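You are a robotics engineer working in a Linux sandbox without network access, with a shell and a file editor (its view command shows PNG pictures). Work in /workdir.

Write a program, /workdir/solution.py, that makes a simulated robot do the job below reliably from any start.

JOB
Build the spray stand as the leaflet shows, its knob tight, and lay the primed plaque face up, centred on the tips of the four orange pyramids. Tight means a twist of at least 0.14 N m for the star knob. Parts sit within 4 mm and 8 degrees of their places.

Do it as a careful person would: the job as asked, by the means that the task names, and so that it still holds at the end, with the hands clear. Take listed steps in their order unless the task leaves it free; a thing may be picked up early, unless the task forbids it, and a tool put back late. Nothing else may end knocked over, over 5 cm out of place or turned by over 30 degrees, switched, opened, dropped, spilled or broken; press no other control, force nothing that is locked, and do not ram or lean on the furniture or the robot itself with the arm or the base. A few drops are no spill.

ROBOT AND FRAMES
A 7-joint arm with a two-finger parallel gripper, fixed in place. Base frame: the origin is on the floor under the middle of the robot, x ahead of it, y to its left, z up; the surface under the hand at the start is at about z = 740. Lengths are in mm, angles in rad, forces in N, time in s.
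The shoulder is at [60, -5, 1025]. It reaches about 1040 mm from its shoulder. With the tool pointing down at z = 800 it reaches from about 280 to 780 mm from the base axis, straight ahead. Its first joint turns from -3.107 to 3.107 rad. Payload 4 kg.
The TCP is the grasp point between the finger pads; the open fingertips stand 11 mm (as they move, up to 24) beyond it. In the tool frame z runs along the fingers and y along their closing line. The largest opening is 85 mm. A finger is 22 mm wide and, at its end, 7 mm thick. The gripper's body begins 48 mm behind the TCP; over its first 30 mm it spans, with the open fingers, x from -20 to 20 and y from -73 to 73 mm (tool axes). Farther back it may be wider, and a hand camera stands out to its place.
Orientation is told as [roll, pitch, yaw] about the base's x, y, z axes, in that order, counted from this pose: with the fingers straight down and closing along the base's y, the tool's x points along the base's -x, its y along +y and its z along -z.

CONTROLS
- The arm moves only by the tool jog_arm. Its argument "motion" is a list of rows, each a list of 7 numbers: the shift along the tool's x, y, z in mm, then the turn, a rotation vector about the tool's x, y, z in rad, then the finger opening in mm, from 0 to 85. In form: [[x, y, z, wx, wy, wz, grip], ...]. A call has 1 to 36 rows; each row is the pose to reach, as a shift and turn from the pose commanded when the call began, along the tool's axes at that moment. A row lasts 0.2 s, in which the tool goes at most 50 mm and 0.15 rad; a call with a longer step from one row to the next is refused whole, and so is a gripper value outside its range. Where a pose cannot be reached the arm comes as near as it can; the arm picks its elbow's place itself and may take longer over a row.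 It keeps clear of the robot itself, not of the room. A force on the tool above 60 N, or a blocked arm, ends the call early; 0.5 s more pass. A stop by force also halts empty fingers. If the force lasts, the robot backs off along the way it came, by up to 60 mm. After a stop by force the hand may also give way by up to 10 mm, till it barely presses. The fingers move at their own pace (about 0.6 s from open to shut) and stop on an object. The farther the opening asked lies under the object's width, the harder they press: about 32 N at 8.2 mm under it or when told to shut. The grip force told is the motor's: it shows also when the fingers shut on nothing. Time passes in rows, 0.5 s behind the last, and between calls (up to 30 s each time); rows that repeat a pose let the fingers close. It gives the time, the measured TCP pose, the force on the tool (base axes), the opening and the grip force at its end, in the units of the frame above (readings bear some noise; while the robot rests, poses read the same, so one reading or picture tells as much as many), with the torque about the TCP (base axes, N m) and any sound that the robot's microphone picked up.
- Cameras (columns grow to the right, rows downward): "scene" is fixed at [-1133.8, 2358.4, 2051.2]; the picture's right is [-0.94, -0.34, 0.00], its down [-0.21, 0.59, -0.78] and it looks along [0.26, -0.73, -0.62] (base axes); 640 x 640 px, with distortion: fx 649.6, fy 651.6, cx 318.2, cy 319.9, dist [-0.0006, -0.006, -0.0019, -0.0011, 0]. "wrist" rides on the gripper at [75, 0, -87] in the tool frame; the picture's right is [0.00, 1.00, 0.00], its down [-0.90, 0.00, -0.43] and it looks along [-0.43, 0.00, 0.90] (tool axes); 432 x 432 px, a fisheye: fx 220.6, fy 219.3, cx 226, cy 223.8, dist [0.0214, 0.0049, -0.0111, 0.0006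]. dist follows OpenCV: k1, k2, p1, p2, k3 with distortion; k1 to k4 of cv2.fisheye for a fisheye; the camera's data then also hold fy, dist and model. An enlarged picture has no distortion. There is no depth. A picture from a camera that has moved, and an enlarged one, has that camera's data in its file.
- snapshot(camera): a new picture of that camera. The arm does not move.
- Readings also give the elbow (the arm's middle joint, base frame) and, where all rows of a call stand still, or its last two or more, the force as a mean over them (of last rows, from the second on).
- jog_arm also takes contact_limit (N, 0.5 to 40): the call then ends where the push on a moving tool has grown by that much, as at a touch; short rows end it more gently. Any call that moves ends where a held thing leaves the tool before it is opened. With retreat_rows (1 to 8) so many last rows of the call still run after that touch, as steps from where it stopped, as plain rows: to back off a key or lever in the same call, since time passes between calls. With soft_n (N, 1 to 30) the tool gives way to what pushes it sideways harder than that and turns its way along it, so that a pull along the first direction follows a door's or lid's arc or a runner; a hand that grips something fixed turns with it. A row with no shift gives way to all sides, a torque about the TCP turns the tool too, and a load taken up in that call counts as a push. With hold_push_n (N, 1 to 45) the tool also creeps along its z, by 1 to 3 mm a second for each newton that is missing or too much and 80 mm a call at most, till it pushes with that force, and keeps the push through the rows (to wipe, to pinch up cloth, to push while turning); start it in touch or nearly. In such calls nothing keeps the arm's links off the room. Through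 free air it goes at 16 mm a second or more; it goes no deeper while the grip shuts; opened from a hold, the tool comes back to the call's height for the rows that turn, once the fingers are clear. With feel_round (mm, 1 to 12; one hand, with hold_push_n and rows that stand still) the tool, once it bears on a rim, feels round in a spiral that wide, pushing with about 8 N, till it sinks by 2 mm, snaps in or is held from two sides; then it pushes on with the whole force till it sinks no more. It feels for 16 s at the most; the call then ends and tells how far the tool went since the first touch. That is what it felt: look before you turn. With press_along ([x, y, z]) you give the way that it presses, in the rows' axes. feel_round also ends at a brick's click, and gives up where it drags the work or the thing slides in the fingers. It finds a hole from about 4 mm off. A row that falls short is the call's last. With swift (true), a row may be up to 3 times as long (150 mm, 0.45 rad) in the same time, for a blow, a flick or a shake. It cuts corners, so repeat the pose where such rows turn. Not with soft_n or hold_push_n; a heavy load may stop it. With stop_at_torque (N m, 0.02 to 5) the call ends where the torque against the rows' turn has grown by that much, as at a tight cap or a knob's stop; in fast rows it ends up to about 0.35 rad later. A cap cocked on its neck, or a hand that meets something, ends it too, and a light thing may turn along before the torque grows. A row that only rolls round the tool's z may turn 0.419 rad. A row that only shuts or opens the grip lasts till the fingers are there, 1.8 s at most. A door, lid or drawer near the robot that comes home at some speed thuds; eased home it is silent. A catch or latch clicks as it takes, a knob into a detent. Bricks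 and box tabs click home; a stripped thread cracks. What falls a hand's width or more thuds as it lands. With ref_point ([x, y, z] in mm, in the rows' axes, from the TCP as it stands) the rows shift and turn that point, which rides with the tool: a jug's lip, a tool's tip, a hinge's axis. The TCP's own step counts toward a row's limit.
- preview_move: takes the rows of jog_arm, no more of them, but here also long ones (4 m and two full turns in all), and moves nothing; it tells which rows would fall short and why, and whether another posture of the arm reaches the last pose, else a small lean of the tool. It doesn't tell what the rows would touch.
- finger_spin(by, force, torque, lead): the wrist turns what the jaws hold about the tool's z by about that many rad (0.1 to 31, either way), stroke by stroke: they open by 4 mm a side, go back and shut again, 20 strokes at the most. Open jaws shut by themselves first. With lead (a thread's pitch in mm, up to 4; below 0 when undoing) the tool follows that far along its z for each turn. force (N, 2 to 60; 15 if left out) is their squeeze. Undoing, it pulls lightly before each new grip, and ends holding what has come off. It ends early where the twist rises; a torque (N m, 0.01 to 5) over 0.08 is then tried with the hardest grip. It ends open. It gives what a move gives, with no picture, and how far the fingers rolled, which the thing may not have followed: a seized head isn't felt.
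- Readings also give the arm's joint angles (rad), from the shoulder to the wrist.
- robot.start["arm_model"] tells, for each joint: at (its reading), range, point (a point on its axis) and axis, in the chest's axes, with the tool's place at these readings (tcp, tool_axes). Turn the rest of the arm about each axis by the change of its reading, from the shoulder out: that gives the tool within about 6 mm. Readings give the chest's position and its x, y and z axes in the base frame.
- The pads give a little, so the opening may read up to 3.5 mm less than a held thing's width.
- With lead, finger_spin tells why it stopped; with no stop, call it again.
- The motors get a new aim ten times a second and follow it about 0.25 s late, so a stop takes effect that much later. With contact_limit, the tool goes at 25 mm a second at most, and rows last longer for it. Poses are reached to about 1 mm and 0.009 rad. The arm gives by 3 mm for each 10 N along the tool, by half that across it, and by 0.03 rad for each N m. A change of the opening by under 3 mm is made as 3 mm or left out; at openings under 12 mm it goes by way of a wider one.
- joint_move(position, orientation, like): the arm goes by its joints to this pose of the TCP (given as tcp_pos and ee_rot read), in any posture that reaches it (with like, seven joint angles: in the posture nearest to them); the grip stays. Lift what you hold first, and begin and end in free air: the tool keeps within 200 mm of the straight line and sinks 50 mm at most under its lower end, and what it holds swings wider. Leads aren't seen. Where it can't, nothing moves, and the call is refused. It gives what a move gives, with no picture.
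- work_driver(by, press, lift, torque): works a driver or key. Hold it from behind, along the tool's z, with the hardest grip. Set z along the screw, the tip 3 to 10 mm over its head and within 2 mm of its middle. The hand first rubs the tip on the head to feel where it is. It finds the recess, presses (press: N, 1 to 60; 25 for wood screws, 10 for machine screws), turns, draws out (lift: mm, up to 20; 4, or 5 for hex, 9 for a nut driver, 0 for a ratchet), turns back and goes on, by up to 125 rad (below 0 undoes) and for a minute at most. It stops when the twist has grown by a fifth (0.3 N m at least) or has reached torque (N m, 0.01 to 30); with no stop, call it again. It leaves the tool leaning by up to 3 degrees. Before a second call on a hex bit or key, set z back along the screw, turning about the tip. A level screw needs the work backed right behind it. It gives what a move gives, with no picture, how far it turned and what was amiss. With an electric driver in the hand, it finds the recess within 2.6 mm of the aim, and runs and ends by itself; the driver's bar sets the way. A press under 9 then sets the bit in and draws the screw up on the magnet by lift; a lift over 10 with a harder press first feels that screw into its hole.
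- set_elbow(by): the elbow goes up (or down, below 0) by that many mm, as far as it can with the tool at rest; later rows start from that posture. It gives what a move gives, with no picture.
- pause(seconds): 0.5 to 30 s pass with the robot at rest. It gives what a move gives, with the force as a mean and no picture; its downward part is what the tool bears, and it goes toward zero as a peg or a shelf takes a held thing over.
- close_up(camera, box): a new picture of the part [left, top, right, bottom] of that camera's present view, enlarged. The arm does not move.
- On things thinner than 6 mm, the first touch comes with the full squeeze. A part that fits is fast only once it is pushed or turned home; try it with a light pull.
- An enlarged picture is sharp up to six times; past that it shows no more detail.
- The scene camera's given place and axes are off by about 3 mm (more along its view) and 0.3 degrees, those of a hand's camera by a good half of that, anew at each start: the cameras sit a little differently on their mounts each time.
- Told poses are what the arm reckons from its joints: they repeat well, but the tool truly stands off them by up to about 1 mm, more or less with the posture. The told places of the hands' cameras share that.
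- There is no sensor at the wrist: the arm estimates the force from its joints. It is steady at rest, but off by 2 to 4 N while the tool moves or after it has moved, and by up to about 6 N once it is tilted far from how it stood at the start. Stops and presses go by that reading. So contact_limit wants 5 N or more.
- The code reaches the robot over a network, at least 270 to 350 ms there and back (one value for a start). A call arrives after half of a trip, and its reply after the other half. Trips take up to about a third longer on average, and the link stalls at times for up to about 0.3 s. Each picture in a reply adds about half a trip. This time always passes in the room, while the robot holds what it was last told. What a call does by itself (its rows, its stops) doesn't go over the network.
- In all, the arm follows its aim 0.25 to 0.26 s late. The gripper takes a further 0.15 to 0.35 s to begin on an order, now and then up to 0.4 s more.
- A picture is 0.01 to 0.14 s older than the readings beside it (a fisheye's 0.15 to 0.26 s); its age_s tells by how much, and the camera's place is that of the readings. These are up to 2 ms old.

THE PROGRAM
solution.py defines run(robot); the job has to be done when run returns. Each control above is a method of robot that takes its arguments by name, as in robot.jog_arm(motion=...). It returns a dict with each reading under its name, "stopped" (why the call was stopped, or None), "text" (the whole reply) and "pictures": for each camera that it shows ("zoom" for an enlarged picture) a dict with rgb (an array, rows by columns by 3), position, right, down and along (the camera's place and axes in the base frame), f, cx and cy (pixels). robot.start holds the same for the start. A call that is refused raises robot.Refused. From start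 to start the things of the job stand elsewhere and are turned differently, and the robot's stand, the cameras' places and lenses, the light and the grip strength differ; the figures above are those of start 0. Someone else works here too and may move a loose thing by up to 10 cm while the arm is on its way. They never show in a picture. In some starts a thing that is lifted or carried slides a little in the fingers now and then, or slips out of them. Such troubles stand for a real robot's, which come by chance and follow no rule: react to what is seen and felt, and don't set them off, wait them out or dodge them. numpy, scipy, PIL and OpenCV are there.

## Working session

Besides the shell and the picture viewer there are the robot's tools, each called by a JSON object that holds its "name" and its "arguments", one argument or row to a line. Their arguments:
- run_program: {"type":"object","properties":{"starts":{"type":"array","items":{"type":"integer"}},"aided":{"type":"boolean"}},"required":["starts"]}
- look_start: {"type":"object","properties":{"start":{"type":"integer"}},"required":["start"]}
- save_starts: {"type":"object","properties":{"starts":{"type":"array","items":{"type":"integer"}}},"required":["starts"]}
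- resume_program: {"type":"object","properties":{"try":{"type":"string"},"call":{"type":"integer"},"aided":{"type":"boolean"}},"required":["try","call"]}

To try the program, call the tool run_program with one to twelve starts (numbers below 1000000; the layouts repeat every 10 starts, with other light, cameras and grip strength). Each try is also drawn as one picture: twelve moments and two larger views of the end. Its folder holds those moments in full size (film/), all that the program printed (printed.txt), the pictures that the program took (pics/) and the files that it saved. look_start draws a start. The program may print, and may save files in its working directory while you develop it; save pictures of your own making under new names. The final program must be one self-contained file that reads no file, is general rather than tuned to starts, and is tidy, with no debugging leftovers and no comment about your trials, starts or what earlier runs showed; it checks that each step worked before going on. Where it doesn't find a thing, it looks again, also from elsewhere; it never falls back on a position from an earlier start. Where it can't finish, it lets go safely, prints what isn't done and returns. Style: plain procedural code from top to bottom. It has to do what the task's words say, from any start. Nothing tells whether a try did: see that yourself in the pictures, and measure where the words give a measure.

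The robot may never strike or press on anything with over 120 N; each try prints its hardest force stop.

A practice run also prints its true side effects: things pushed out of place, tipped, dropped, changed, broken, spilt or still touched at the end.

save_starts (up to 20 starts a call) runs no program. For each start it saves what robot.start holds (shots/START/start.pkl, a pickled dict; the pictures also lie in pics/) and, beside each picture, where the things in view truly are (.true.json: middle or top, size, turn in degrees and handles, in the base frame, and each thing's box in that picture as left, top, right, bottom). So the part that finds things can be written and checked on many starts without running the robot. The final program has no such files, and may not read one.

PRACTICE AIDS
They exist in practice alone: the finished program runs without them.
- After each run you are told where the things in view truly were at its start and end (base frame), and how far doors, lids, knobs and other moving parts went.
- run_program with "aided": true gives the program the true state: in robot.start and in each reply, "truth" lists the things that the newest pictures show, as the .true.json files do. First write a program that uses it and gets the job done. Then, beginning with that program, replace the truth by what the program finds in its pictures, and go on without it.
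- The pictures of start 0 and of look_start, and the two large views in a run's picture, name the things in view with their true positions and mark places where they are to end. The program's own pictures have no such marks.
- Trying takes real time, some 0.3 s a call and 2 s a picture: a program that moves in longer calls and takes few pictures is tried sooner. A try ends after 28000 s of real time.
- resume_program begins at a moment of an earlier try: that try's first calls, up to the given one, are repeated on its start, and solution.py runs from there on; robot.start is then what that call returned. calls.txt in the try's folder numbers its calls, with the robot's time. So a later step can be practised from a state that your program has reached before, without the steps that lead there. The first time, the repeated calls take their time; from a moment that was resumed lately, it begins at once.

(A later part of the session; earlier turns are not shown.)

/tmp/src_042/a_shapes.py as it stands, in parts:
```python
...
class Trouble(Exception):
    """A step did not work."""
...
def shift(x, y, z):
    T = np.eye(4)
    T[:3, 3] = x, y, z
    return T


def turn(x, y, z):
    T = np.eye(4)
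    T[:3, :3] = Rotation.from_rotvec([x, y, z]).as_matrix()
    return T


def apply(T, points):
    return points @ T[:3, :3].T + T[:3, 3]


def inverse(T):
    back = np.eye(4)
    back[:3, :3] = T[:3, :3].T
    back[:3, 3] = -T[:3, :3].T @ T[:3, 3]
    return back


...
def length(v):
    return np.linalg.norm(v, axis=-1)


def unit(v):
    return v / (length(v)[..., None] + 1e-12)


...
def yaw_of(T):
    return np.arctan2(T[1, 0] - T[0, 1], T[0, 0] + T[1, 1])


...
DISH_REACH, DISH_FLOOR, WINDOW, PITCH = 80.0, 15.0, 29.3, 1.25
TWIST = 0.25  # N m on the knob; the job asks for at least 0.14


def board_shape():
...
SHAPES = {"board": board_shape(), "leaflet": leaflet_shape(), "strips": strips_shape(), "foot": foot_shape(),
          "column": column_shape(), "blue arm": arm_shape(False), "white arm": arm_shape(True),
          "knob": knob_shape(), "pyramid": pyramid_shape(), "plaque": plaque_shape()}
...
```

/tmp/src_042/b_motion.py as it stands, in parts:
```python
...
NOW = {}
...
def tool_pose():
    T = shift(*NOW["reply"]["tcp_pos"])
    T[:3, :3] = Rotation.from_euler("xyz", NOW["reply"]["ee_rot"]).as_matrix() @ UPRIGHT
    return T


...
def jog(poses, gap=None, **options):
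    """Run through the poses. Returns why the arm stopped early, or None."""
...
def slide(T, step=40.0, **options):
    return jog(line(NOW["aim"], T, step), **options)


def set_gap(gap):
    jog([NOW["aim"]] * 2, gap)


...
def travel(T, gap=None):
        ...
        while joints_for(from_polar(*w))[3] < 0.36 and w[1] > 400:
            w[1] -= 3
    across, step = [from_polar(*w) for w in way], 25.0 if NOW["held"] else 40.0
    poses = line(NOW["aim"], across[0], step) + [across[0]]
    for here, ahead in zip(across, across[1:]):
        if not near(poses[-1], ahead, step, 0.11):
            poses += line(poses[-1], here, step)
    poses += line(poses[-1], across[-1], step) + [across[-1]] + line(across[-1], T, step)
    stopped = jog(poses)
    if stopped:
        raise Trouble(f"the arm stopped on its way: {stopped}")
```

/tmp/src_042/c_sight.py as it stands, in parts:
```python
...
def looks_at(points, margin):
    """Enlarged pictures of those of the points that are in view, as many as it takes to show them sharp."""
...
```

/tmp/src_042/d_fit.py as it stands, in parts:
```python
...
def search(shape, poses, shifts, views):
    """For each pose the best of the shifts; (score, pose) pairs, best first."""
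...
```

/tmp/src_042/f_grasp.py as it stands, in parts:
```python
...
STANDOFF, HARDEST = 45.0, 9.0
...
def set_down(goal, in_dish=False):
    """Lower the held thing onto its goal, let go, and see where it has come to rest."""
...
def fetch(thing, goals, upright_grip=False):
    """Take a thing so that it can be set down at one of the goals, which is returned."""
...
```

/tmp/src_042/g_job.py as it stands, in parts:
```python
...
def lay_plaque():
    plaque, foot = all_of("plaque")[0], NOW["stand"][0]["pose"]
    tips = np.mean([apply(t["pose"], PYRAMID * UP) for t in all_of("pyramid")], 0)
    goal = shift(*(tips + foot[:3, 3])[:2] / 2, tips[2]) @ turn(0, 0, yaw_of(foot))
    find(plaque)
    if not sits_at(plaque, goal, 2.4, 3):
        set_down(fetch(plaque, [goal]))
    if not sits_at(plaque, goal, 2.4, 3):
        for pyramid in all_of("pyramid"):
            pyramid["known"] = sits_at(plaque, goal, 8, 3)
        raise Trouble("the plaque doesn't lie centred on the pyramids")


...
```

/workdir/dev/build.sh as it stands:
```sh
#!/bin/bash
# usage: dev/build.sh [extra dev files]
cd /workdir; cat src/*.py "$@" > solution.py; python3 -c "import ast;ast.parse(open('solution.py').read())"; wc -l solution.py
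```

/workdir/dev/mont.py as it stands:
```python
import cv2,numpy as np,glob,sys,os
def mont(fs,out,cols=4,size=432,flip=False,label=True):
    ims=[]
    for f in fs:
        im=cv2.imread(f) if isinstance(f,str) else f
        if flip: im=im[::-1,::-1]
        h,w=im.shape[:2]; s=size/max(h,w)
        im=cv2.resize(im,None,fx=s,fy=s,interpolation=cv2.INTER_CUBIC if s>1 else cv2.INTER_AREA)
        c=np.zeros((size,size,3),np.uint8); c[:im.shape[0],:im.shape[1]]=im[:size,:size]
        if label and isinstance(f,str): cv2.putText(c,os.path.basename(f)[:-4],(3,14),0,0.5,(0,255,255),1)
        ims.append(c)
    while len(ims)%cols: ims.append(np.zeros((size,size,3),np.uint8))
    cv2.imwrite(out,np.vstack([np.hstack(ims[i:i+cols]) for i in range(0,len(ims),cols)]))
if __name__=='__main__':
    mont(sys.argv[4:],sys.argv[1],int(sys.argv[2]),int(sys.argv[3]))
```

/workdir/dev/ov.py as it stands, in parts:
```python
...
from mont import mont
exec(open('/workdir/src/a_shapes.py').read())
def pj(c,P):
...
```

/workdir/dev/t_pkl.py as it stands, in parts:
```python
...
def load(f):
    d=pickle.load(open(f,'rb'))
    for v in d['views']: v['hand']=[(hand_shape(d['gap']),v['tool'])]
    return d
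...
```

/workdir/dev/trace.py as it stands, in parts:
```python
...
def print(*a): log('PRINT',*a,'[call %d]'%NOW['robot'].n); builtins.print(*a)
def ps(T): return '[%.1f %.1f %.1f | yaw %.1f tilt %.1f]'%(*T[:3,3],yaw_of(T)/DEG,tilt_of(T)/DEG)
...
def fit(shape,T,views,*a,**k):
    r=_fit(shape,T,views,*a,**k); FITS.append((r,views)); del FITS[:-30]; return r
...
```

```bash
cd /workdir; python3 - <<'E'
exec(open('/workdir/dev/lib.py').read())
import collections
A=collections.defaultdict(list)
for run in sorted(glob.glob('runs/052_*'))+sorted(glob.glob('runs/04[23]_start*')):
    rows=[]
    for f in sorted(glob.glob(run+'/v*.pkl')):
        d=pickle.load(open(f,'rb'))
        if 'tag' not in d: continue
        for k,v in enumerate(d['views']): rows.append((f[5:-4]+':%d'%k,d['tag'],v['tool'],np.array(v['position'])))
    M=np.vstack([np.hstack([r[2][:3,:3],np.eye(3)]) for r in rows]); y=np.hstack([r[3]-r[2][:3,3] for r in rows])
    x=np.linalg.lstsq(M,y,rcond=None)[0]; res=(y-M@x).reshape(-1,3)
    if '042_start6' in run and run[-1]<'5': print(run,x)
    for r,e in zip(rows,res): A[r[1]].append((round(float(length(e)),2),r[0]))
for tag,v in A.items():
    v.sort(reverse=True); print(tag,len(v),'med',v[len(v)//2][0],'p90',v[len(v)//10][0],'p99',v[len(v)//100][0],v[:7])
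E
```

```text
runs/042_start60 [ 75.17  -0.03 -87.07   0.64   0.41   1.08]
runs/042_start61 [ 75.07  -0.04 -87.13   0.47  -0.76   0.97]
runs/042_start62 [ 75.1    0.02 -87.31   0.71   0.25   0.81]
runs/042_start63 [ 75.11  -0.02 -87.38  -0.37   0.62   0.59]
runs/042_start64 [ 75.15  -0.   -87.29  -0.44  -0.52   0.65]
locate 2166 med 0.3 p90 0.51 p99 0.87 [(3.55, '043_start78/v006_locate_pyramid:1'), (3.49, '043_start74/v030_locate_white_arm:2'), (3.43, '043_start74/v030_locate_white_arm:3'), (3.42, '052_start1148/v006_locate_pyramid:1'), (3.32, '052_start1138/v006_locate_pyramid:1'), (3.24, '043_start74/v068_locate_white_arm:2'), (1.47, '043_start77/v006_locate_pyramid:0')]
near 476 med 0.37 p90 0.67 p99 1.06 [(1.25, '043_start80/v046_near_stand:0'), (1.2, '042_start64/v024_near_stand:0'), (1.18, '043_start71/v047_near_pyramid:0'), (1.11, '042_start64/v024_near_stand:1'), (1.06, '043_start76/v016_near_pyramid:0'), (1.02, '043_start75/v027_near_blue_arm:0'), (0.95, '042_start65/v055_near_plaque:1')]
hold 329 med 0.37 p90 0.68 p99 0.91 [(1.34, '043_start80/v045_hold_pyramid:0'), (1.24, '042_start64/v023_hold_white_arm:0'), (1.02, '043_start75/v028_hold_blue_arm:0'), (0.91, '043_start75/v028_hold_blue_arm:3'), (0.91, '043_start75/v028_hold_blue_arm:2'), (0.91, '043_start75/v028_hold_blue_arm:1'), (0.91, '043_start72/v025_hold_white_arm:0')]
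```

```bash
cd /workdir; for s in 042_start6{0,1,2,3,4,5,8,9} 043_start7{0,1,2,3} 043_start80; do python3 - $s <<'E'
import sys,re
L=open('/workdir/runs/%s/log.txt'%sys.argv[1]).read().split('STEP lay_plaque')[-1].split('\n')
g=[l for l in L if 'plan plaque' in l][-1]; goal=[float(x) for x in re.search(r'goal \[(\S+) (\S+) (\S+)',g).groups()]
f=[l for l in L if 'locate_plaque' in l][-1]; p=[float(x) for x in re.search(r'\[(\S+) (\S+) (\S+) \|',f).groups()]
j=[l for l in L if "'contact_limit': 6" in l]
print(sys.argv[1][-2:],re.search(r'lean \S+',g)[0],'final-goal',[round(a-b,1) for a,b in zip(p,goal)],re.search(r' d \[.*?\] rot \[.*?\]',f)[0],'|',len(j),[re.search(r'err (\[.*?\]) F (\[.*?\]) gap \S+ (.{4})',l).groups() for l in j[-1:]])
E
done; sed -n '/STEP lay_plaque/,$p' runs/043_start71/log.txt | cut -c1-150 | head -16
```

```text
60 lean 15 final-goal [1.7, 0.3, 0.1]  d [ 0.9  0.4 -1.2] rot [ 0.2 -0.1 -0. ] | 3 [('[0.3 0.5 0.5]', '[0.5, -1.2, -0.8]', 'None')]
61 lean 15 final-goal [0.7, 0.1, -0.1]  d [ 0.2  0.6 -0.1] rot [0.3 0.2 0. ] | 3 [('[ 0.2 -0.2 -0.6]', '[-1.3, 0.3, -3.6]', 'None')]
62 lean 15 final-goal [1.5, -0.1, -0.1]  d [ 1.2  0.1 -0.1] rot [-0.2 -0.   0.1] | 3 [('[ 0.1 -0.1  0.1]', '[-1.5, 2.5, -0.1]', 'None')]
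63 lean 15 final-goal [1.2, -0.1, -0.3]  d [ 0.8  0.6 -1.2] rot [ 0.  0. -0.] | 3 [('[-0.   0.2 -0.4]', '[1.2, 0.7, -3.9]', 'None')]
64 lean 30 final-goal [0.8, 0.2, -0.2]  d [ 1.1  0.  -1.8] rot [ 0.1 -0.3  0.4] | 3 [('[-0.4  0.1  1.4]', '[-0.8, -1.0, 4.1]', 'None')]
65 lean 0 final-goal [1.5, 0.1, -0.2]  d [ 1.4  1.  -0.6] rot [ 0.  -0.1 -0.1] | 3 [('[ 0.3 -0.  -0.9]', '[-1.4, -0.4, -1.0]', 'None')]
68 lean 30 final-goal [1.0, 1.0, 0.2]  d [ 0.8  0.6 -0.8] rot [-0.1 -0.2  0.2] | 3 [('[ 0.4 -0.2  0.7]', '[-1.4, 0.0, 0.2]', 'None')]
69 lean 15 final-goal [1.5, 0.4, 0.2]  d [ 1.2  0.5 -0.3] rot [-0.2  0.1  0.1] | 3 [('[ 0.4 -0.   0.7]', '[0.3, 1.6, -0.5]', 'None')]
70 lean 15 final-goal [0.3, 0.2, 0.1]  d [ 0.4 -0.4 -0.9] rot [-0.1 -0.2 -0.1] | 3 [('[0.  1.2 0.7]', '[0.1, 0.8, -1.4]', 'None')]
71 lean 15 final-goal [2.4, 0.3, 0.3]  d [ 1.3  0.2 -1.8] rot [ 0.2 -0.1 -0.2] | 3 [('[0.2 0.3 2.9]', '[-0.4, -0.5, 6.5]', 'None')]
72 lean 15 final-goal [0.6, 1.8, -0.2]  d [ 0.6  1.6 -1. ] rot [ 0.1 -0.1  0.1] | 3 [('[-0.4 -0.1  0.4]', '[-0.9, 0.2, -1.6]', 'None')]
73 lean 15 final-goal [1.0, 0.8, -0.1]  d [ 1.2  0.8 -3.3] rot [ 0.3 -0.4  0.3] | 3 [('[-0.4  0.5  2. ]', '[-1.2, 0.8, 2.5]', 'None')]
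80 lean 15 final-goal [1.6, 0.6, 0.2]  d [ 0.9  0.1 -0.2] rot [ 0.1 -0.1  0.1] | 3 [('[-0.2  0.2  0.2]', '[-1.7, 1.4, 0.2]', 'None')]
  862 ==== STEP lay_plaque [] after call 369
  862 plan plaque [672.2 -360.1 774.8 | yaw -90.0 tilt 0.0] cost 1.17 lean 15 w 33 48 48 goal [627.4 -50.0 876.6 | yaw -90.1 tilt 0.0] 0.1s
  870   jog 1 None {'contact_limit': 8} err [ 1.4  0.4 -0.1] F [0.2, 0.9, 2.1] gap 48.5 None
  870 v063_near_plaque share 0.85 [672.1 -360.2 774.8 | yaw -89.9 tilt 0.0] d [-0.1 -0.1 -0. ] rot [-0.   0.   0.1] n 2 
  872   jog 2 None {'contact_limit': 8} err [1.  0.2 0.4] F [-0.1, 0.3, 2.4] gap 48.5 None
  874   jog 2 None {'contact_limit': 8} err [ 1.2  0.8 -0.1] F [-0.6, 0.9, 1.2] gap 48.5 None
  875   jog 2 None {'contact_limit': 8} err [0.7 0.1 0.1] F [1.3, 2.1, 1.0] gap 48.5 None
  877   jog 2 0 {} err [1.2 0.6 0.4] F [-0.6, 1.7, 1.4] gap 32.9 None
  885 v064_hold_plaque share 0.83 [626.9 -49.9 902.2 | yaw -89.8 tilt 1.6] d [-1.  -0.  -0.4] rot [-0.3 -1.7  0. ] n 2 gap 32.9
  887   jog 2 None {'contact_limit': 6} err [-0.1 -0.2 -0.1] F [-0.3, 0.4, -0.6] gap 32.9 None
  888   jog 1 None {'contact_limit': 6} err [-0.4 -0.1  1.1] F [-1.0, 0.8, 3.0] gap 32.9 None
  890   jog 1 None {'contact_limit': 6} err [0.2 0.3 2.9] F [-0.4, -0.5, 6.5] gap 32.9 None
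  892   jog 2 48 {} err [0.1 0.2 3. ] F [-1.2, -0.8, 0.7] gap 48.5 None
  899 v065_locate_plaque share 0.88 [629.8 -49.7 876.9 | yaw -89.8 tilt 0.0] d [ 1.3  0.2 -1.8] rot [ 0.2 -0.1 -0.2] n 4 5s
  907 PRINT Done: the stand is built, its knob is tight and the plaque lies on the pyramids. [call 395]
  907 cpu 91 calls 395
```

```bash
cd /workdir; python3 -c "
import json;j=json.load(open('shots/1000/pics/000_wrist.true.json'));j=j['things'] if isinstance(j,dict) else j
print([t for t in j if 'plaque' in t['name']])"; cat dev/x_resume.py; ls runs/042_start62/state_lay* runs/042_start65/state_lay*
```

```text
[{'name': 'primed plaque', 'centre': [672.0, -360.0, 784.0], 'size': [146.0, 178.0, 19.0], 'yaw': -90.0, 'tilt': 0, 'foot_top_z': [775.0, 794.0], 'box': [45, 224, 109, 287]}]


# ---- dev: go on from a saved state
import pickle, glob
def load_state(path):
    NOW.setdefault('vain_pushes',[])
    st=pickle.load(open(path,'rb')); NOW.update(st); NOW['reply']=NOW['robot'].start
_left=do_what_is_left
def do_what_is_left():
    if not NOW['ready']:
        load_state(STATE); log('state',STATE)
        if 'hook' in globals(): hook()
    _left()
_run0=run
def run(robot):
    global STATE
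    if 'STATES' in globals():
        STATE=min(STATES,key=lambda p:length(pickle.load(open(p,'rb'))['aim'][:3,3]-robot.start['tcp_pos']))
    robot.start.setdefault('pictures',{})
    robot.start['pictures']['wrist']=pickle.load(open(STATE,'rb'))['lens']
    _run0(robot)
runs/042_start62/state_lay_plaque_291.pkl
runs/042_start65/state_lay_plaque_329.pkl
```

```bash
cd /workdir; cat > /tmp/cfg.py <<'E'

STATES=['/workdir/runs/042_start62/state_lay_plaque_291.pkl','/workdir/runs/042_start65/state_lay_plaque_329.pkl']
def peek(tag,T):
    sh=SHAPES['plaque']; e=apply(T,sh['edges'][:,:3]); views=looks_at(e[length((e-tool_pose()[:3,3])[:,:2])<90],10)
    views=[dict(v,hand=v['hand'][:1]) for v in views]
    U,q,_=fit(sh,T,views,(),np.array([3,3,2,.05,.05,.05])); V,r,_=fit(sh,shift(0,0,876.6-T[2,3])@shift(*T[:3,3])@turn(0,0,yaw_of(T)),views,(),np.array([3,3,.02,2e-4,2e-4,.05]))
    print(tag,'tool',tool_pose()[:3,3],'pred',ps(T),'seen',ps(U),'%.2f'%q,'level',ps(V),'%.2f'%r)
def let_go():
    T=tool_pose()@NOW['hold']; peek('down',T)
    NOW["held"] = None
    set_gap(NOW["release"]); peek('open',T)
    slide(NOW["aim"] @ shift(0, 0, -STANDOFF), 15); peek('back',T)
E
dev/build.sh dev/x_resume.py /tmp/cfg.py dev/trace.py
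```

```text
1905 solution.py
```

{"name": "resume_program", "arguments": {
  "try": "042_start62",
  "call": 291
}}

```text
start 62: the program ran to its end; ended at 749 s after 36 calls; force stops 0; side effects: none; picture: runs/055_start62/film.png
truly, at the start (base frame, mm): square column middle [472.0, -624.0, 757.0], turned 9.0 degrees; blue cross arm middle [627.0, 105.0, 765.0], turned 0.0 degrees; white cross arm middle [627.0, 220.0, 771.0], turned 0.0 degrees; orange pyramid middle [552.0, 8.0, 778.0], turned 120.0 degrees; orange pyramid middle [408.0, -301.0, 763.0], turned 175.0 degrees; orange pyramid middle [773.0, -232.0, 776.0], turned 127.0 degrees; orange pyramid middle [757.0, -42.0, 778.0], turned -161.0 degrees; primed plaque middle [672.0, -460.0, 784.0], turned -90.0 degrees; star knob middle [424.0, -417.0, 749.0], turned -27.0 degrees; stand foot middle [627.0, -150.0, 807.0], turned -90.0 degrees; spray kit board middle [627.0, -150.0, 757.0], turned -90.0 degrees; brown carton back bottom flap middle [413.0, -65.0, 612.0], turned to 0.0 degrees (shut 90.0, open 0.0); brown carton front bottom flap middle [413.0, 105.0, 602.0], turned to 0.0 degrees (shut 90.0, open 0.0); brown carton left bottom flap middle [417.0, 140.0, 609.0], turned to 0.0 degrees (shut 90.0, open 0.0)
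truly, at the end (base frame, mm): square column middle [627.0, -150.0, 790.0], turned -46.0 degrees; blue cross arm middle [628.0, -150.0, 825.0], turned -45.0 degrees; white cross arm middle [627.0, -151.0, 831.0], turned 45.0 degrees; orange pyramid middle [565.0, -94.0, 853.0], turned 150.0 degrees; orange pyramid middle [687.0, -212.0, 853.0], turned -90.0 degrees; orange pyramid middle [566.0, -206.0, 853.0], turned 150.0 degrees; orange pyramid middle [679.0, -94.0, 853.0], turned 150.0 degrees; primed plaque middle [628.0, -149.0, 886.0], turned -90.0 degrees; star knob middle [627.0, -150.0, 856.0], turned -89.0 degrees; stand foot middle [627.0, -150.0, 807.0], turned -90.0 degrees; spray kit board middle [627.0, -150.0, 757.0], turned -90.0 degrees
truly, parts that move: brown carton back bottom flap turns from 90 (shut) to 0 (open) degrees: 0 at the start, 0 to 0 on the way, 0 at the end; brown carton front bottom flap turns from 90 (shut) to 0 (open) degrees: 0 at the start, 0 to 0 on the way, 0 at the end; brown carton left bottom flap turns from 90 (shut) to 0 (open) degrees: 0 at the start, 0 to 0 on the way, 0 at the end
down tool [647.5 -93.1 906. ] pred [626.9 -149.4 876.6 | yaw -89.9 tilt 0.1] seen [626.7 -149.8 877.8 | yaw -89.9 tilt 1.9] 0.89 level [626.6 -149.3 876.6 | yaw -89.9 tilt 0.0] 0.72
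open tool [647.2 -93.2 906. ] pred [626.9 -149.4 876.6 | yaw -89.9 tilt 0.1] seen [628.0 -149.3 876.9 | yaw -89.8 tilt 2.2] 0.89 level [628.0 -149.1 876.6 | yaw -89.8 tilt 0.0] 0.78
back tool [635.4 -94.3 949.1] pred [626.9 -149.4 876.6 | yaw -89.9 tilt 0.1] seen [627.7 -150.0 877.2 | yaw -89.5 tilt 1.1] 0.77 level [627.7 -149.8 876.6 | yaw -89.6 tilt 0.0] 0.74
Done: the stand is built, its knob is tight and the plaque lies on the pyramids.
```

{"name": "resume_program", "arguments": {
  "try": "042_start65",
  "call": 329
}}

```text
start 65: the program ran to its end; ended at 825 s after 37 calls; force stops 0; side effects: none; picture: runs/056_start65/film.png
truly, at the start (base frame, mm): square column middle [424.0, -335.0, 757.0], turned 110.0 degrees; blue cross arm middle [627.0, 255.0, 765.0], turned 0.0 degrees; white cross arm middle [627.0, 370.0, 771.0], turned 0.0 degrees; orange pyramid middle [552.0, 158.0, 778.0], turned 120.0 degrees; orange pyramid middle [504.0, 25.0, 778.0], turned -104.0 degrees; orange pyramid middle [752.0, -157.0, 778.0], turned 21.0 degrees; orange pyramid middle [762.0, -27.0, 778.0], turned -91.0 degrees; primed plaque middle [672.0, -310.0, 784.0], turned -90.0 degrees; star knob middle [522.0, -435.0, 753.0], turned -10.0 degrees; stand foot middle [627.0, 0.0, 807.0], turned -90.0 degrees; spray kit board middle [627.0, 0.0, 757.0], turned -90.0 degrees
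truly, at the end (base frame, mm): square column middle [627.0, 1.0, 790.0], turned -45.0 degrees; blue cross arm middle [628.0, 0.0, 825.0], turned -45.0 degrees; white cross arm middle [628.0, 0.0, 831.0], turned 45.0 degrees; orange pyramid middle [678.0, 56.0, 853.0], turned 150.0 degrees; orange pyramid middle [574.0, 51.0, 853.0], turned -90.0 degrees; orange pyramid middle [688.0, -51.0, 853.0], turned 30.0 degrees; orange pyramid middle [575.0, -62.0, 853.0], turned -90.0 degrees; primed plaque middle [629.0, 1.0, 886.0], turned -90.0 degrees; star knob middle [627.0, 0.0, 856.0], turned -28.0 degrees; stand foot middle [627.0, 0.0, 807.0], turned -90.0 degrees; spray kit board middle [627.0, 0.0, 757.0], turned -90.0 degrees
truly, parts that move: brown carton right bottom flap turns from 90 (shut) to 0 (open) degrees: -0 at the start, -0 to -0 on the way, -0 at the end; brown carton back bottom flap turns from 90 (shut) to 0 (open) degrees: 0 at the start, 0 to 0 on the way, 0 at the end; brown carton front bottom flap turns from 90 (shut) to 0 (open) degrees: 0 at the start, 0 to 0 on the way, 0 at the end; brown carton left bottom flap turns from 90 (shut) to 0 (open) degrees: 0 at the start, 0 to 0 on the way, 0 at the end
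down tool [655.6  57.8 905.4] pred [628.4 1.3 877.5 | yaw -89.8 tilt 0.2] seen [628.5 1.0 878.3 | yaw -89.7 tilt 1.1] 0.88 level [628.0 1.5 876.6 | yaw -89.8 tilt 0.0] 0.73
open tool [655.8  57.7 905.8] pred [628.4 1.3 877.5 | yaw -89.8 tilt 0.2] seen [628.5 1.0 877.0 | yaw -89.6 tilt 1.1] 0.88 level [628.8 1.2 876.6 | yaw -89.6 tilt 0.0] 0.83
back tool [655.8  57.  951.5] pred [628.4 1.3 877.5 | yaw -89.8 tilt 0.2] seen [629.0 0.9 877.5 | yaw -89.6 tilt 1.2] 0.86 level [628.6 1.2 876.6 | yaw -89.8 tilt 0.0] 0.79
Done: the stand is built, its knob is tight and the plaque lies on the pyramids.
```

```bash
cd /workdir; python3 - <<'E'
p='src/g_job.py'; s=open(p).read()
s=s.replace("""        set_down(fetch(plaque, [goal]))
""","""        held_at = fetch(plaque, [goal]) @ inverse(NOW["hold"])
        set_down(shift(*CREEP * unit((goal - held_at)[:3, 3] * [1, 1, 0])) @ goal)
""")
open(p,'w').write(s)
p='src/a_shapes.py'; s=open(p).read()
s=s.replace("""TWIST = 0.25  # N m on the knob; the job asks for at least 0.14
""","""TWIST = 0.25  # N m on the knob; the job asks for at least 0.14
CREEP = 1.0  # how far the plaque shifts toward the fingers as they open
""")
open(p,'w').write(s)
p='src/b_motion.py'; s=open(p).read()
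s=s.replace("""    stopped = jog(poses)
    if stopped:
        raise Trouble(f"the arm stopped on its way""","""    stopped = jog(poses + [T, T])
    if stopped:
        raise Trouble(f"the arm stopped on its way""")
open(p,'w').write(s)
E
diff -r /tmp/src_042 src; dev/build.sh dev/trace.py
```

```text
diff -r /tmp/src_042/a_shapes.py src/a_shapes.py
173a174
> CREEP = 1.0  # how far the plaque shifts toward the fingers as they open
diff -r /tmp/src_042/b_motion.py src/b_motion.py
240c240
<     stopped = jog(poses)
---
>     stopped = jog(poses + [T, T])
diff -r /tmp/src_042/e_survey.py src/e_survey.py
33,34c33,36
<         tone = np.log(blur(view["rgb"], 0.8) + 4) @ [[1 / 3, 1, 1], [1 / 3, 0, -2], [1 / 3, -1, 1]]
<         lit = free & (tone[..., 0] > 4.0)
---
>         image = blur(view["rgb"], 0.8)
>         tone = np.log(image + 4) @ [[1 / 3, 1, 1], [1 / 3, 0, -2], [1 / 3, -1, 1]]
>         glare = ramp(image.min(-1), 228, 244)
>         lit = free & (tone[..., 0] > 4.0) & (glare == 0)
39c41
<         grey = ramp(-warm, 0.12, 0.24) * ramp(warm, -0.7, -0.55)
---
>         grey = np.maximum(glare, ramp(-warm, 0.12, 0.24) * ramp(warm, -0.7, -0.55))
diff -r /tmp/src_042/g_job.py src/g_job.py
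136c136,137
<         set_down(fetch(plaque, [goal]))
---
>         held_at = fetch(plaque, [goal]) @ inverse(NOW["hold"])
>         set_down(shift(*CREEP * unit((goal - held_at)[:3, 3] * [1, 1, 0])) @ goal)
1874 solution.py
```

{"name": "run_program", "arguments": {
  "starts": [74,1013,1084,1132,1148,1145,1153,1138,1096,1095,1079,1010]
}}

```text
start 74: the program ran to its end; ended at 855 s after 351 calls; force stops 0; side effects: none; picture: runs/057_start74/film.png
truly, at the start (base frame, mm): square column middle [505.0, -440.0, 780.0], turned -54.0 degrees; blue cross arm middle [627.0, 55.0, 765.0], turned 0.0 degrees; white cross arm middle [627.0, 170.0, 771.0], turned 0.0 degrees; orange pyramid middle [552.0, -42.0, 778.0], turned 120.0 degrees; orange pyramid middle [457.0, -223.0, 774.0], turned 66.0 degrees; orange pyramid middle [663.0, -330.0, 778.0], turned -108.0 degrees; orange pyramid middle [734.0, -54.0, 778.0], turned -121.0 degrees; primed plaque middle [672.0, -510.0, 784.0], turned -90.0 degrees; star knob middle [457.0, -521.0, 757.0], turned 109.0 degrees; stand foot middle [627.0, -200.0, 807.0], turned -90.0 degrees; spray kit board middle [627.0, -200.0, 757.0], turned -90.0 degrees
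truly, at the end (base frame, mm): square column middle [627.0, -199.0, 790.0], turned -135.0 degrees; blue cross arm middle [627.0, -199.0, 825.0], turned -46.0 degrees; white cross arm middle [627.0, -199.0, 831.0], turned 45.0 degrees; orange pyramid middle [566.0, -142.0, 853.0], turned 150.0 degrees; orange pyramid middle [676.0, -256.0, 853.0], turned 151.0 degrees; orange pyramid middle [678.0, -143.0, 853.0], turned 150.0 degrees; primed plaque middle [627.0, -199.0, 886.0], turned -90.0 degrees; star knob middle [627.0, -200.0, 856.0], turned 90.0 degrees; stand foot middle [627.0, -200.0, 807.0], turned -90.0 degrees; spray kit board middle [627.0, -200.0, 757.0], turned -90.0 degrees
Setback: the blue arm slipped in the fingers.
Setback: the plaque slipped in the fingers.
Done: the stand is built, its knob is tight and the plaque lies on the pyramids.

start 1013: the program ran to its end; ended at 959 s after 400 calls; force stops 0; side effects: none; picture: runs/057_start1013/film.png
truly, at the start (base frame, mm): square column middle [490.0, -262.0, 780.0], turned -36.0 degrees; blue cross arm middle [627.0, 205.0, 765.0], turned 0.0 degrees; white cross arm middle [627.0, 320.0, 771.0], turned 0.0 degrees; orange pyramid middle [552.0, 108.0, 778.0], turned 120.0 degrees; orange pyramid middle [497.0, 16.0, 778.0], turned -2.0 degrees; orange pyramid middle [659.0, -198.0, 778.0], turned -103.0 degrees; orange pyramid middle [697.0, 83.0, 778.0], turned -39.0 degrees; primed plaque middle [672.0, -360.0, 784.0], turned -90.0 degrees; star knob middle [452.0, -334.0, 752.0], turned 70.0 degrees; stand foot middle [627.0, -50.0, 807.0], turned -90.0 degrees; spray kit board middle [627.0, -50.0, 757.0], turned -90.0 degrees
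truly, at the end (base frame, mm): blue cross arm middle [627.0, -50.0, 825.0], turned -45.0 degrees; white cross arm middle [627.0, -50.0, 831.0], turned 45.0 degrees; orange pyramid middle [565.0, 7.0, 853.0], turned 149.0 degrees; orange pyramid middle [574.0, -112.0, 853.0], turned -90.0 degrees; orange pyramid middle [687.0, -101.0, 853.0], turned 30.0 degrees; orange pyramid middle [687.0, 2.0, 853.0], turned -90.0 degrees; primed plaque middle [628.0, -50.0, 886.0], turned -90.0 degrees; star knob middle [627.0, -50.0, 856.0], turned -170.0 degrees; stand foot middle [627.0, -50.0, 807.0], turned -90.0 degrees; spray kit board middle [627.0, -50.0, 757.0], turned -90.0 degrees
Setback: the white arm is not where it was.
Setback: the pyramid slipped in the fingers.
Setback: the pyramid slipped in the fingers.
Done: the stand is built, its knob is tight and the plaque lies on the pyramids.

start 1084: the program ran to its end; ended at 744 s after 294 calls; force stops 0; side effects: none; picture: runs/057_start1084/film.png
truly, at the start (base frame, mm): square column middle [505.0, -440.0, 780.0], turned -54.0 degrees; blue cross arm middle [627.0, 55.0, 765.0], turned 0.0 degrees; white cross arm middle [627.0, 170.0, 771.0], turned 0.0 degrees; orange pyramid middle [552.0, -42.0, 778.0], turned 120.0 degrees; orange pyramid middle [457.0, -223.0, 774.0], turned 66.0 degrees; orange pyramid middle [663.0, -330.0, 778.0], turned -108.0 degrees; orange pyramid middle [734.0, -54.0, 778.0], turned -121.0 degrees; primed plaque middle [672.0, -510.0, 784.0], turned -90.0 degrees; star knob middle [457.0, -521.0, 757.0], turned 109.0 degrees; stand foot middle [627.0, -200.0, 807.0], turned -90.0 degrees; spray kit board middle [627.0, -200.0, 757.0],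 turned -90.0 degrees
truly, at the end (base frame, mm): square column middle [627.0, -199.0, 790.0], turned -135.0 degrees; blue cross arm middle [628.0, -200.0, 825.0], turned -45.0 degrees; white cross arm middle [628.0, -200.0, 831.0], turned 45.0 degrees; orange pyramid middle [566.0, -144.0, 853.0], turned 150.0 degrees; orange pyramid middle [574.0, -262.0, 853.0], turned -90.0 degrees; orange pyramid middle [686.0, -262.0, 853.0], turned -90.0 degrees; orange pyramid middle [678.0, -143.0, 853.0], turned 150.0 degrees; primed plaque middle [628.0, -201.0, 886.0], turned -90.0 degrees; star knob middle [627.0, -200.0, 856.0], turned 92.0 degrees; stand foot middle [627.0, -200.0, 807.0], turned -90.0 degrees; spray kit board middle [627.0, -200.0, 757.0], turned -90.0 degrees
Done: the stand is built, its knob is tight and the plaque lies on the pyramids.

start 1132: the program ran to its end; ended at 782 s after 318 calls; force stops 0; side effects: none; picture: runs/057_start1132/film.png
truly, at the start (base frame, mm): square column middle [472.0, -624.0, 757.0], turned 9.0 degrees; blue cross arm middle [627.0, 105.0, 765.0], turned 0.0 degrees; white cross arm middle [627.0, 220.0, 771.0], turned 0.0 degrees; orange pyramid middle [552.0, 8.0, 778.0], turned 120.0 degrees; orange pyramid middle [408.0, -301.0, 763.0], turned 175.0 degrees; orange pyramid middle [773.0, -233.0, 776.0], turned 127.0 degrees; orange pyramid middle [757.0, -42.0, 778.0], turned -161.0 degrees; primed plaque middle [672.0, -460.0, 784.0], turned -90.0 degrees; star knob middle [424.0, -417.0, 749.0], turned -27.0 degrees; stand foot middle [627.0, -150.0, 807.0], turned -90.0 degrees; spray kit board middle [627.0, -150.0, 757.0], turned -90.0 degrees
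truly, at the end (base frame, mm): square column middle [627.0, -151.0, 790.0], turned -45.0 degrees; blue cross arm middle [627.0, -150.0, 825.0], turned -45.0 degrees; white cross arm middle [627.0, -150.0, 831.0], turned 45.0 degrees; orange pyramid middle [565.0, -93.0, 853.0], turned 150.0 degrees; orange pyramid middle [677.0, -206.0, 853.0], turned 150.0 degrees; orange pyramid middle [574.0, -212.0, 853.0], turned -90.0 degrees; orange pyramid middle [676.0, -94.0, 853.0], turned 149.0 degrees; primed plaque middle [627.0, -152.0, 886.0], turned -90.0 degrees; star knob middle [627.0, -150.0, 856.0], turned -88.0 degrees; stand foot middle [627.0, -150.0, 807.0], turned -90.0 degrees; spray kit board middle [627.0, -150.0, 757.0], turned -90.0 degrees
Done: the stand is built, its knob is tight and the plaque lies on the pyramids.

start 1148: the program ran to its end; ended at 830 s after 347 calls; force stops 0; side effects: none; picture: runs/057_start1148/film.png
truly, at the start (base frame, mm): square column middle [28.0, -643.0, 765.0], turned -111.0 degrees; blue cross arm middle [553.0, -404.0, 765.0], turned -45.0 degrees; white cross arm middle [634.0, -323.0, 771.0], turned -45.0 degrees; orange pyramid middle [431.0, -420.0, 778.0], turned 75.0 degrees; orange pyramid middle [161.0, -596.0, 778.0], turned 89.0 degrees; orange pyramid middle [435.0, -695.0, 778.0], turned -136.0 degrees; orange pyramid middle [507.0, -497.0, 778.0], turned 147.0 degrees; primed plaque middle [185.0, -836.0, 784.0], turned -135.0 degrees; star knob middle [17.0, -724.0, 764.0], turned -159.0 degrees; stand foot middle [373.0, -585.0, 807.0], turned -135.0 degrees; spray kit board middle [373.0, -585.0, 757.0], turned -135.0 degrees
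truly, at the end (base frame, mm): square column middle [373.0, -585.0, 790.0], turned -90.0 degrees; blue cross arm middle [373.0, -585.0, 825.0], turned -90.0 degrees; white cross arm middle [373.0, -585.0, 831.0], turned 0.0 degrees; orange pyramid middle [369.0, -501.0, 853.0], turned 105.0 degrees; orange pyramid middle [369.0, -660.0, 853.0], turned 105.0 degrees; orange pyramid middle [292.0, -591.0, 853.0], turned -135.0 degrees; orange pyramid middle [449.0, -580.0, 853.0], turned 105.0 degrees; primed plaque middle [373.0, -585.0, 886.0], turned -135.0 degrees; star knob middle [373.0, -585.0, 856.0], turned -13.0 degrees; stand foot middle [373.0, -585.0, 807.0], turned -135.0 degrees; spray kit board middle [373.0, -585.0, 757.0], turned -135.0 degrees
Setback: the column is not where it was.
Done: the stand is built, its knob is tight and the plaque lies on the pyramids.

start 1145: the program ran to its end; ended at 873 s after 355 calls; force stops 0; side effects: none; picture: runs/057_start1145/film.png
truly, at the start (base frame, mm): square column middle [424.0, -335.0, 757.0], turned 110.0 degrees; blue cross arm middle [627.0, 255.0, 765.0], turned 0.0 degrees; white cross arm middle [627.0, 370.0, 771.0], turned 0.0 degrees; orange pyramid middle [552.0, 158.0, 778.0], turned 120.0 degrees; orange pyramid middle [504.0, 25.0, 778.0], turned -104.0 degrees; orange pyramid middle [752.0, -157.0, 778.0], turned 21.0 degrees; orange pyramid middle [762.0, -27.0, 778.0], turned -91.0 degrees; primed plaque middle [672.0, -310.0, 784.0], turned -90.0 degrees; star knob middle [522.0, -435.0, 753.0], turned -10.0 degrees
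truly, at the end (base frame, mm): square column middle [627.0, 0.0, 790.0], turned -45.0 degrees; blue cross arm middle [627.0, 0.0, 825.0], turned -45.0 degrees; white cross arm middle [627.0, 0.0, 831.0], turned 45.0 degrees; orange pyramid middle [573.0, -52.0, 853.0], turned 30.0 degrees; orange pyramid middle [573.0, 52.0, 853.0], turned -90.0 degrees; orange pyramid middle [687.0, -50.0, 853.0], turned 31.0 degrees; orange pyramid middle [686.0, 50.0, 853.0], turned -89.0 degrees; primed plaque middle [627.0, -1.0, 886.0], turned -90.0 degrees; star knob middle [627.0, 0.0, 856.0], turned 31.0 degrees; stand foot middle [627.0, 0.0, 807.0], turned -90.0 degrees; spray kit board middle [627.0, 0.0, 757.0], turned -90.0 degrees
truly, parts that move: brown carton right bottom flap turns from 90 (shut) to 0 (open) degrees: -0 at the start, -0 to -0 on the way, -0 at the end; brown carton back bottom flap turns from 90 (shut) to 0 (open) degrees: 0 at the start, 0 to 0 on the way, 0 at the end; brown carton front bottom flap turns from 90 (shut) to 0 (open) degrees: 0 at the start, 0 to 0 on the way, 0 at the end; brown carton left bottom flap turns from 90 (shut) to 0 (open) degrees: 0 at the start, 0 to 0 on the way, 0 at the end
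Setback: the knob is not tight.
Done: the stand is built, its knob is tight and the plaque lies on the pyramids.

start 1153: the program ran to its end; ended at 881 s after 356 calls; force stops 0; side effects: none; picture: runs/057_start1153/film.png
truly, at the start (base frame, mm): square column middle [490.0, -262.0, 780.0], turned -36.0 degrees; blue cross arm middle [627.0, 205.0, 765.0], turned 0.0 degrees; white cross arm middle [627.0, 320.0, 771.0], turned 0.0 degrees; orange pyramid middle [552.0, 108.0, 778.0], turned 120.0 degrees; orange pyramid middle [497.0, 16.0, 778.0], turned -2.0 degrees; orange pyramid middle [659.0, -198.0, 778.0], turned -103.0 degrees; orange pyramid middle [697.0, 83.0, 778.0], turned -39.0 degrees; primed plaque middle [672.0, -360.0, 784.0], turned -90.0 degrees; star knob middle [452.0, -334.0, 752.0], turned 70.0 degrees; stand foot middle [627.0, -50.0, 807.0], turned -90.0 degrees; spray kit board middle [627.0, -50.0, 757.0], turned -90.0 degrees
truly, at the end (base frame, mm): square column middle [626.0, -50.0, 790.0], turned -45.0 degrees; blue cross arm middle [626.0, -50.0, 825.0], turned -45.0 degrees; white cross arm middle [627.0, -50.0, 831.0], turned 45.0 degrees; orange pyramid middle [572.0, -112.0, 853.0], turned -91.0 degrees; orange pyramid middle [572.0, 12.0, 853.0], turned 29.0 degrees; orange pyramid middle [685.0, -112.0, 853.0], turned -90.0 degrees; orange pyramid middle [686.0, 0.0, 853.0], turned -91.0 degrees; primed plaque middle [627.0, -51.0, 886.0], turned -90.0 degrees; star knob middle [627.0, -50.0, 856.0], turned -69.0 degrees; stand foot middle [627.0, -50.0, 807.0], turned -90.0 degrees; spray kit board middle [627.0, -50.0, 757.0], turned -90.0 degrees
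Setback: the knob is not tight.
Done: the stand is built, its knob is tight and the plaque lies on the pyramids.

start 1138: the program ran to its end; ended at 836 s after 348 calls; force stops 0; side effects: none; picture: runs/057_start1138/film.png
truly, at the start (base frame, mm): square column middle [28.0, -643.0, 765.0], turned -111.0 degrees; blue cross arm middle [553.0, -404.0, 765.0], turned -45.0 degrees; white cross arm middle [634.0, -323.0, 771.0], turned -45.0 degrees; orange pyramid middle [431.0, -420.0, 778.0], turned 75.0 degrees; orange pyramid middle [161.0, -596.0, 778.0], turned 89.0 degrees; orange pyramid middle [435.0, -695.0, 778.0], turned -136.0 degrees; orange pyramid middle [507.0, -497.0, 778.0], turned 147.0 degrees; primed plaque middle [185.0, -836.0, 784.0], turned -135.0 degrees; star knob middle [17.0, -724.0, 764.0], turned -159.0 degrees
truly, at the end (base frame, mm): square column middle [373.0, -585.0, 790.0], turned -90.0 degrees; blue cross arm middle [372.0, -586.0, 825.0], turned -90.0 degrees; white cross arm middle [372.0, -585.0, 831.0], turned -1.0 degrees; orange pyramid middle [368.0, -501.0, 853.0], turned 105.0 degrees; orange pyramid middle [367.0, -661.0, 853.0], turned 105.0 degrees; orange pyramid middle [290.0, -591.0, 853.0], turned -135.0 degrees; orange pyramid middle [449.0, -582.0, 853.0], turned 104.0 degrees; primed plaque middle [372.0, -585.0, 886.0], turned -135.0 degrees; star knob middle [373.0, -585.0, 856.0], turned -72.0 degrees; stand foot middle [373.0, -585.0, 807.0], turned -135.0 degrees; spray kit board middle [373.0, -585.0, 757.0], turned -135.0 degrees
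Setback: the column slipped in the fingers.
Done: the stand is built, its knob is tight and the plaque lies on the pyramids.

start 1096: the program ran to its end; ended at 756 s after 319 calls; force stops 0; side effects: none; picture: runs/057_start1096/film.png
truly, at the start (base frame, mm): square column middle [438.0, -304.0, 765.0], turned -166.0 degrees; blue cross arm middle [627.0, 205.0, 765.0], turned 0.0 degrees; white cross arm middle [627.0, 320.0, 771.0], turned 0.0 degrees; orange pyramid middle [552.0, 108.0, 778.0], turned 120.0 degrees; orange pyramid middle [410.0, -105.0, 763.0], turned 141.0 degrees; orange pyramid middle [771.0, -84.0, 778.0], turned -81.0 degrees; orange pyramid middle [689.0, 70.0, 778.0], turned -75.0 degrees; primed plaque middle [672.0, -360.0, 784.0], turned -90.0 degrees; star knob middle [453.0, -436.0, 753.0], turned 88.0 degrees; stand foot middle [627.0, -50.0, 807.0], turned -90.0 degrees; spray kit board middle [627.0, -50.0, 757.0], turned -90.0 degrees; spray stand leaflet middle [922.0, -50.0, 873.0], turned -90.0 degrees
truly, at the end (base frame, mm): square column middle [627.0, -50.0, 790.0], turned 135.0 degrees; blue cross arm middle [628.0, -50.0, 825.0], turned -45.0 degrees; white cross arm middle [628.0, -50.0, 831.0], turned 45.0 degrees; orange pyramid middle [678.0, 6.0, 853.0], turned 150.0 degrees; orange pyramid middle [574.0, -111.0, 853.0], turned -90.0 degrees; orange pyramid middle [687.0, -112.0, 853.0], turned -90.0 degrees; orange pyramid middle [574.0, 1.0, 853.0], turned -90.0 degrees; primed plaque middle [628.0, -51.0, 886.0], turned -90.0 degrees; star knob middle [627.0, -50.0, 856.0], turned -30.0 degrees; stand foot middle [627.0, -50.0, 807.0], turned -90.0 degrees; spray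 kit board middle [627.0, -50.0, 757.0], turned -90.0 degrees
truly, parts that move: brown carton right bottom flap turns from 90 (shut) to 0 (open) degrees: -0 at the start, -0 to -0 on the way, -0 at the end; brown carton back bottom flap turns from 90 (shut) to 0 (open) degrees: 0 at the start, 0 to 0 on the way, 0 at the end; brown carton front bottom flap turns from 90 (shut) to 0 (open) degrees: 0 at the start, 0 to 0 on the way, 0 at the end; brown carton left bottom flap turns from 90 (shut) to 0 (open) degrees: 0 at the start, 0 to 0 on the way, 0 at the end
Done: the stand is built, its knob is tight and the plaque lies on the pyramids.

start 1095: the program ran to its end; ended at 898 s after 374 calls; force stops 0; side effects: none; picture: runs/057_start1095/film.png
truly, at the start (base frame, mm): square column middle [424.0, -335.0, 757.0], turned 110.0 degrees; blue cross arm middle [627.0, 255.0, 765.0], turned 0.0 degrees; white cross arm middle [627.0, 370.0, 771.0], turned 0.0 degrees; orange pyramid middle [552.0, 158.0, 778.0], turned 120.0 degrees; orange pyramid middle [504.0, 25.0, 778.0], turned -104.0 degrees; orange pyramid middle [752.0, -157.0, 778.0], turned 21.0 degrees; orange pyramid middle [762.0, -27.0, 778.0], turned -91.0 degrees; primed plaque middle [672.0, -310.0, 784.0], turned -90.0 degrees; star knob middle [522.0, -435.0, 753.0], turned -10.0 degrees; stand foot middle [627.0, 0.0, 807.0], turned -90.0 degrees; spray kit board middle [627.0, 0.0, 757.0], turned -90.0 degrees; packing board middle [507.0, -215.0, 607.0], turned -90.0 degrees; spray stand leaflet middle [918.0, -24.0, 873.0], turned -91.0 degrees
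truly, at the end (base frame, mm): square column middle [627.0, -1.0, 790.0], turned -135.0 degrees; blue cross arm middle [627.0, -1.0, 825.0], turned -45.0 degrees; white cross arm middle [627.0, -1.0, 831.0], turned 45.0 degrees; orange pyramid middle [678.0, 55.0, 854.0], turned 150.0 degrees; orange pyramid middle [574.0, 50.0, 853.0], turned -90.0 degrees; orange pyramid middle [686.0, -52.0, 853.0], turned 30.0 degrees; orange pyramid middle [573.0, -62.0, 853.0], turned -90.0 degrees; primed plaque middle [626.0, -2.0, 886.0], turned -90.0 degrees; star knob middle [627.0, 0.0, 856.0], turned 30.0 degrees; stand foot middle [627.0, 0.0, 807.0], turned -90.0 degrees; spray kit board middle [627.0, 0.0, 757.0], turned -90.0 degrees
truly, parts that move: brown carton right bottom flap turns from 90 (shut) to 0 (open) degrees: -0 at the start, -0 to -0 on the way, -0 at the end; brown carton back bottom flap turns from 90 (shut) to 0 (open) degrees: 0 at the start, 0 to 0 on the way, 0 at the end; brown carton front bottom flap turns from 90 (shut) to 0 (open) degrees: 0 at the start, 0 to 0 on the way, 0 at the end; brown carton left bottom flap turns from 90 (shut) to 0 (open) degrees: 0 at the start, 0 to 0 on the way, 0 at the end
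Setback: the pyramid is not where it was.
Done: the stand is built, its knob is tight and the plaque lies on the pyramids.

start 1079: the program ran to its end; ended at 1088 s after 469 calls; force stops 0; side effects: none; picture: runs/057_start1079/film.png
truly, at the start (base frame, mm): square column middle [152.0, -520.0, 765.0], turned -80.0 degrees; blue cross arm middle [624.0, -334.0, 765.0], turned -45.0 degrees; white cross arm middle [705.0, -253.0, 771.0], turned -45.0 degrees; orange pyramid middle [502.0, -349.0, 778.0], turned 75.0 degrees; orange pyramid middle [341.0, -353.0, 767.0], turned 77.0 degrees; orange pyramid middle [458.0, -673.0, 778.0], turned -135.0 degrees; orange pyramid middle [572.0, -459.0, 778.0], turned 24.0 degrees; primed plaque middle [256.0, -765.0, 784.0], turned -135.0 degrees; star knob middle [149.0, -715.0, 764.0], turned -7.0 degrees
truly, at the end (base frame, mm): blue cross arm middle [443.0, -515.0, 825.0], turned -90.0 degrees; white cross arm middle [443.0, -515.0, 831.0], turned 0.0 degrees; orange pyramid middle [518.0, -511.0, 854.0], turned 106.0 degrees; orange pyramid middle [449.0, -593.0, 853.0], turned -15.0 degrees; orange pyramid middle [363.0, -520.0, 853.0], turned -135.0 degrees; orange pyramid middle [449.0, -434.0, 853.0], turned -15.0 degrees; primed plaque middle [442.0, -515.0, 886.0], turned -135.0 degrees; star knob middle [443.0, -514.0, 856.0], turned -13.0 degrees; stand foot middle [443.0, -514.0, 807.0], turned -135.0 degrees; spray kit board middle [443.0, -514.0, 757.0], turned -135.0 degrees
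Setback: the white arm is not where it was.
Setback: the white arm slipped in the fingers.
Setback: the pyramid slipped in the fingers.
Setback: the plaque slipped in the fingers.
Done: the stand is built, its knob is tight and the plaque lies on the pyramids.

start 1010: the program ran to its end; ended at 780 s after 310 calls; force stops 0; side effects: none; picture: runs/057_start1010/film.png
truly, at the start (base frame, mm): square column middle [512.0, -385.0, 780.0], turned 33.0 degrees; blue cross arm middle [627.0, 205.0, 765.0], turned 0.0 degrees; white cross arm middle [627.0, 320.0, 771.0], turned 0.0 degrees; orange pyramid middle [552.0, 108.0, 778.0], turned 120.0 degrees; orange pyramid middle [448.0, -72.0, 767.0], turned 117.0 degrees; orange pyramid middle [766.0, -223.0, 778.0], turned -58.0 degrees; orange pyramid middle [690.0, 74.0, 778.0], turned 121.0 degrees; primed plaque middle [672.0, -360.0, 784.0], turned -90.0 degrees; star knob middle [431.0, -427.0, 749.0], turned 26.0 degrees; stand foot middle [627.0, -50.0, 807.0], turned -90.0 degrees; spray kit board middle [627.0, -50.0, 757.0], turned -90.0 degrees
truly, at the end (base frame, mm): blue cross arm middle [627.0, -50.0, 825.0], turned -45.0 degrees; white cross arm middle [627.0, -50.0, 831.0], turned 45.0 degrees; orange pyramid middle [677.0, 6.0, 853.0], turned 150.0 degrees; orange pyramid middle [573.0, -111.0, 853.0], turned -90.0 degrees; orange pyramid middle [686.0, -112.0, 853.0], turned -90.0 degrees; orange pyramid middle [574.0, 12.0, 853.0], turned 30.0 degrees; primed plaque middle [628.0, -51.0, 886.0], turned -90.0 degrees; star knob middle [627.0, -50.0, 856.0], turned -89.0 degrees; stand foot middle [627.0, -50.0, 807.0], turned -90.0 degrees; spray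 kit board middle [627.0, -50.0, 757.0], turned -90.0 degrees
Done: the stand is built, its knob is tight and the plaque lies on the pyramids.
```

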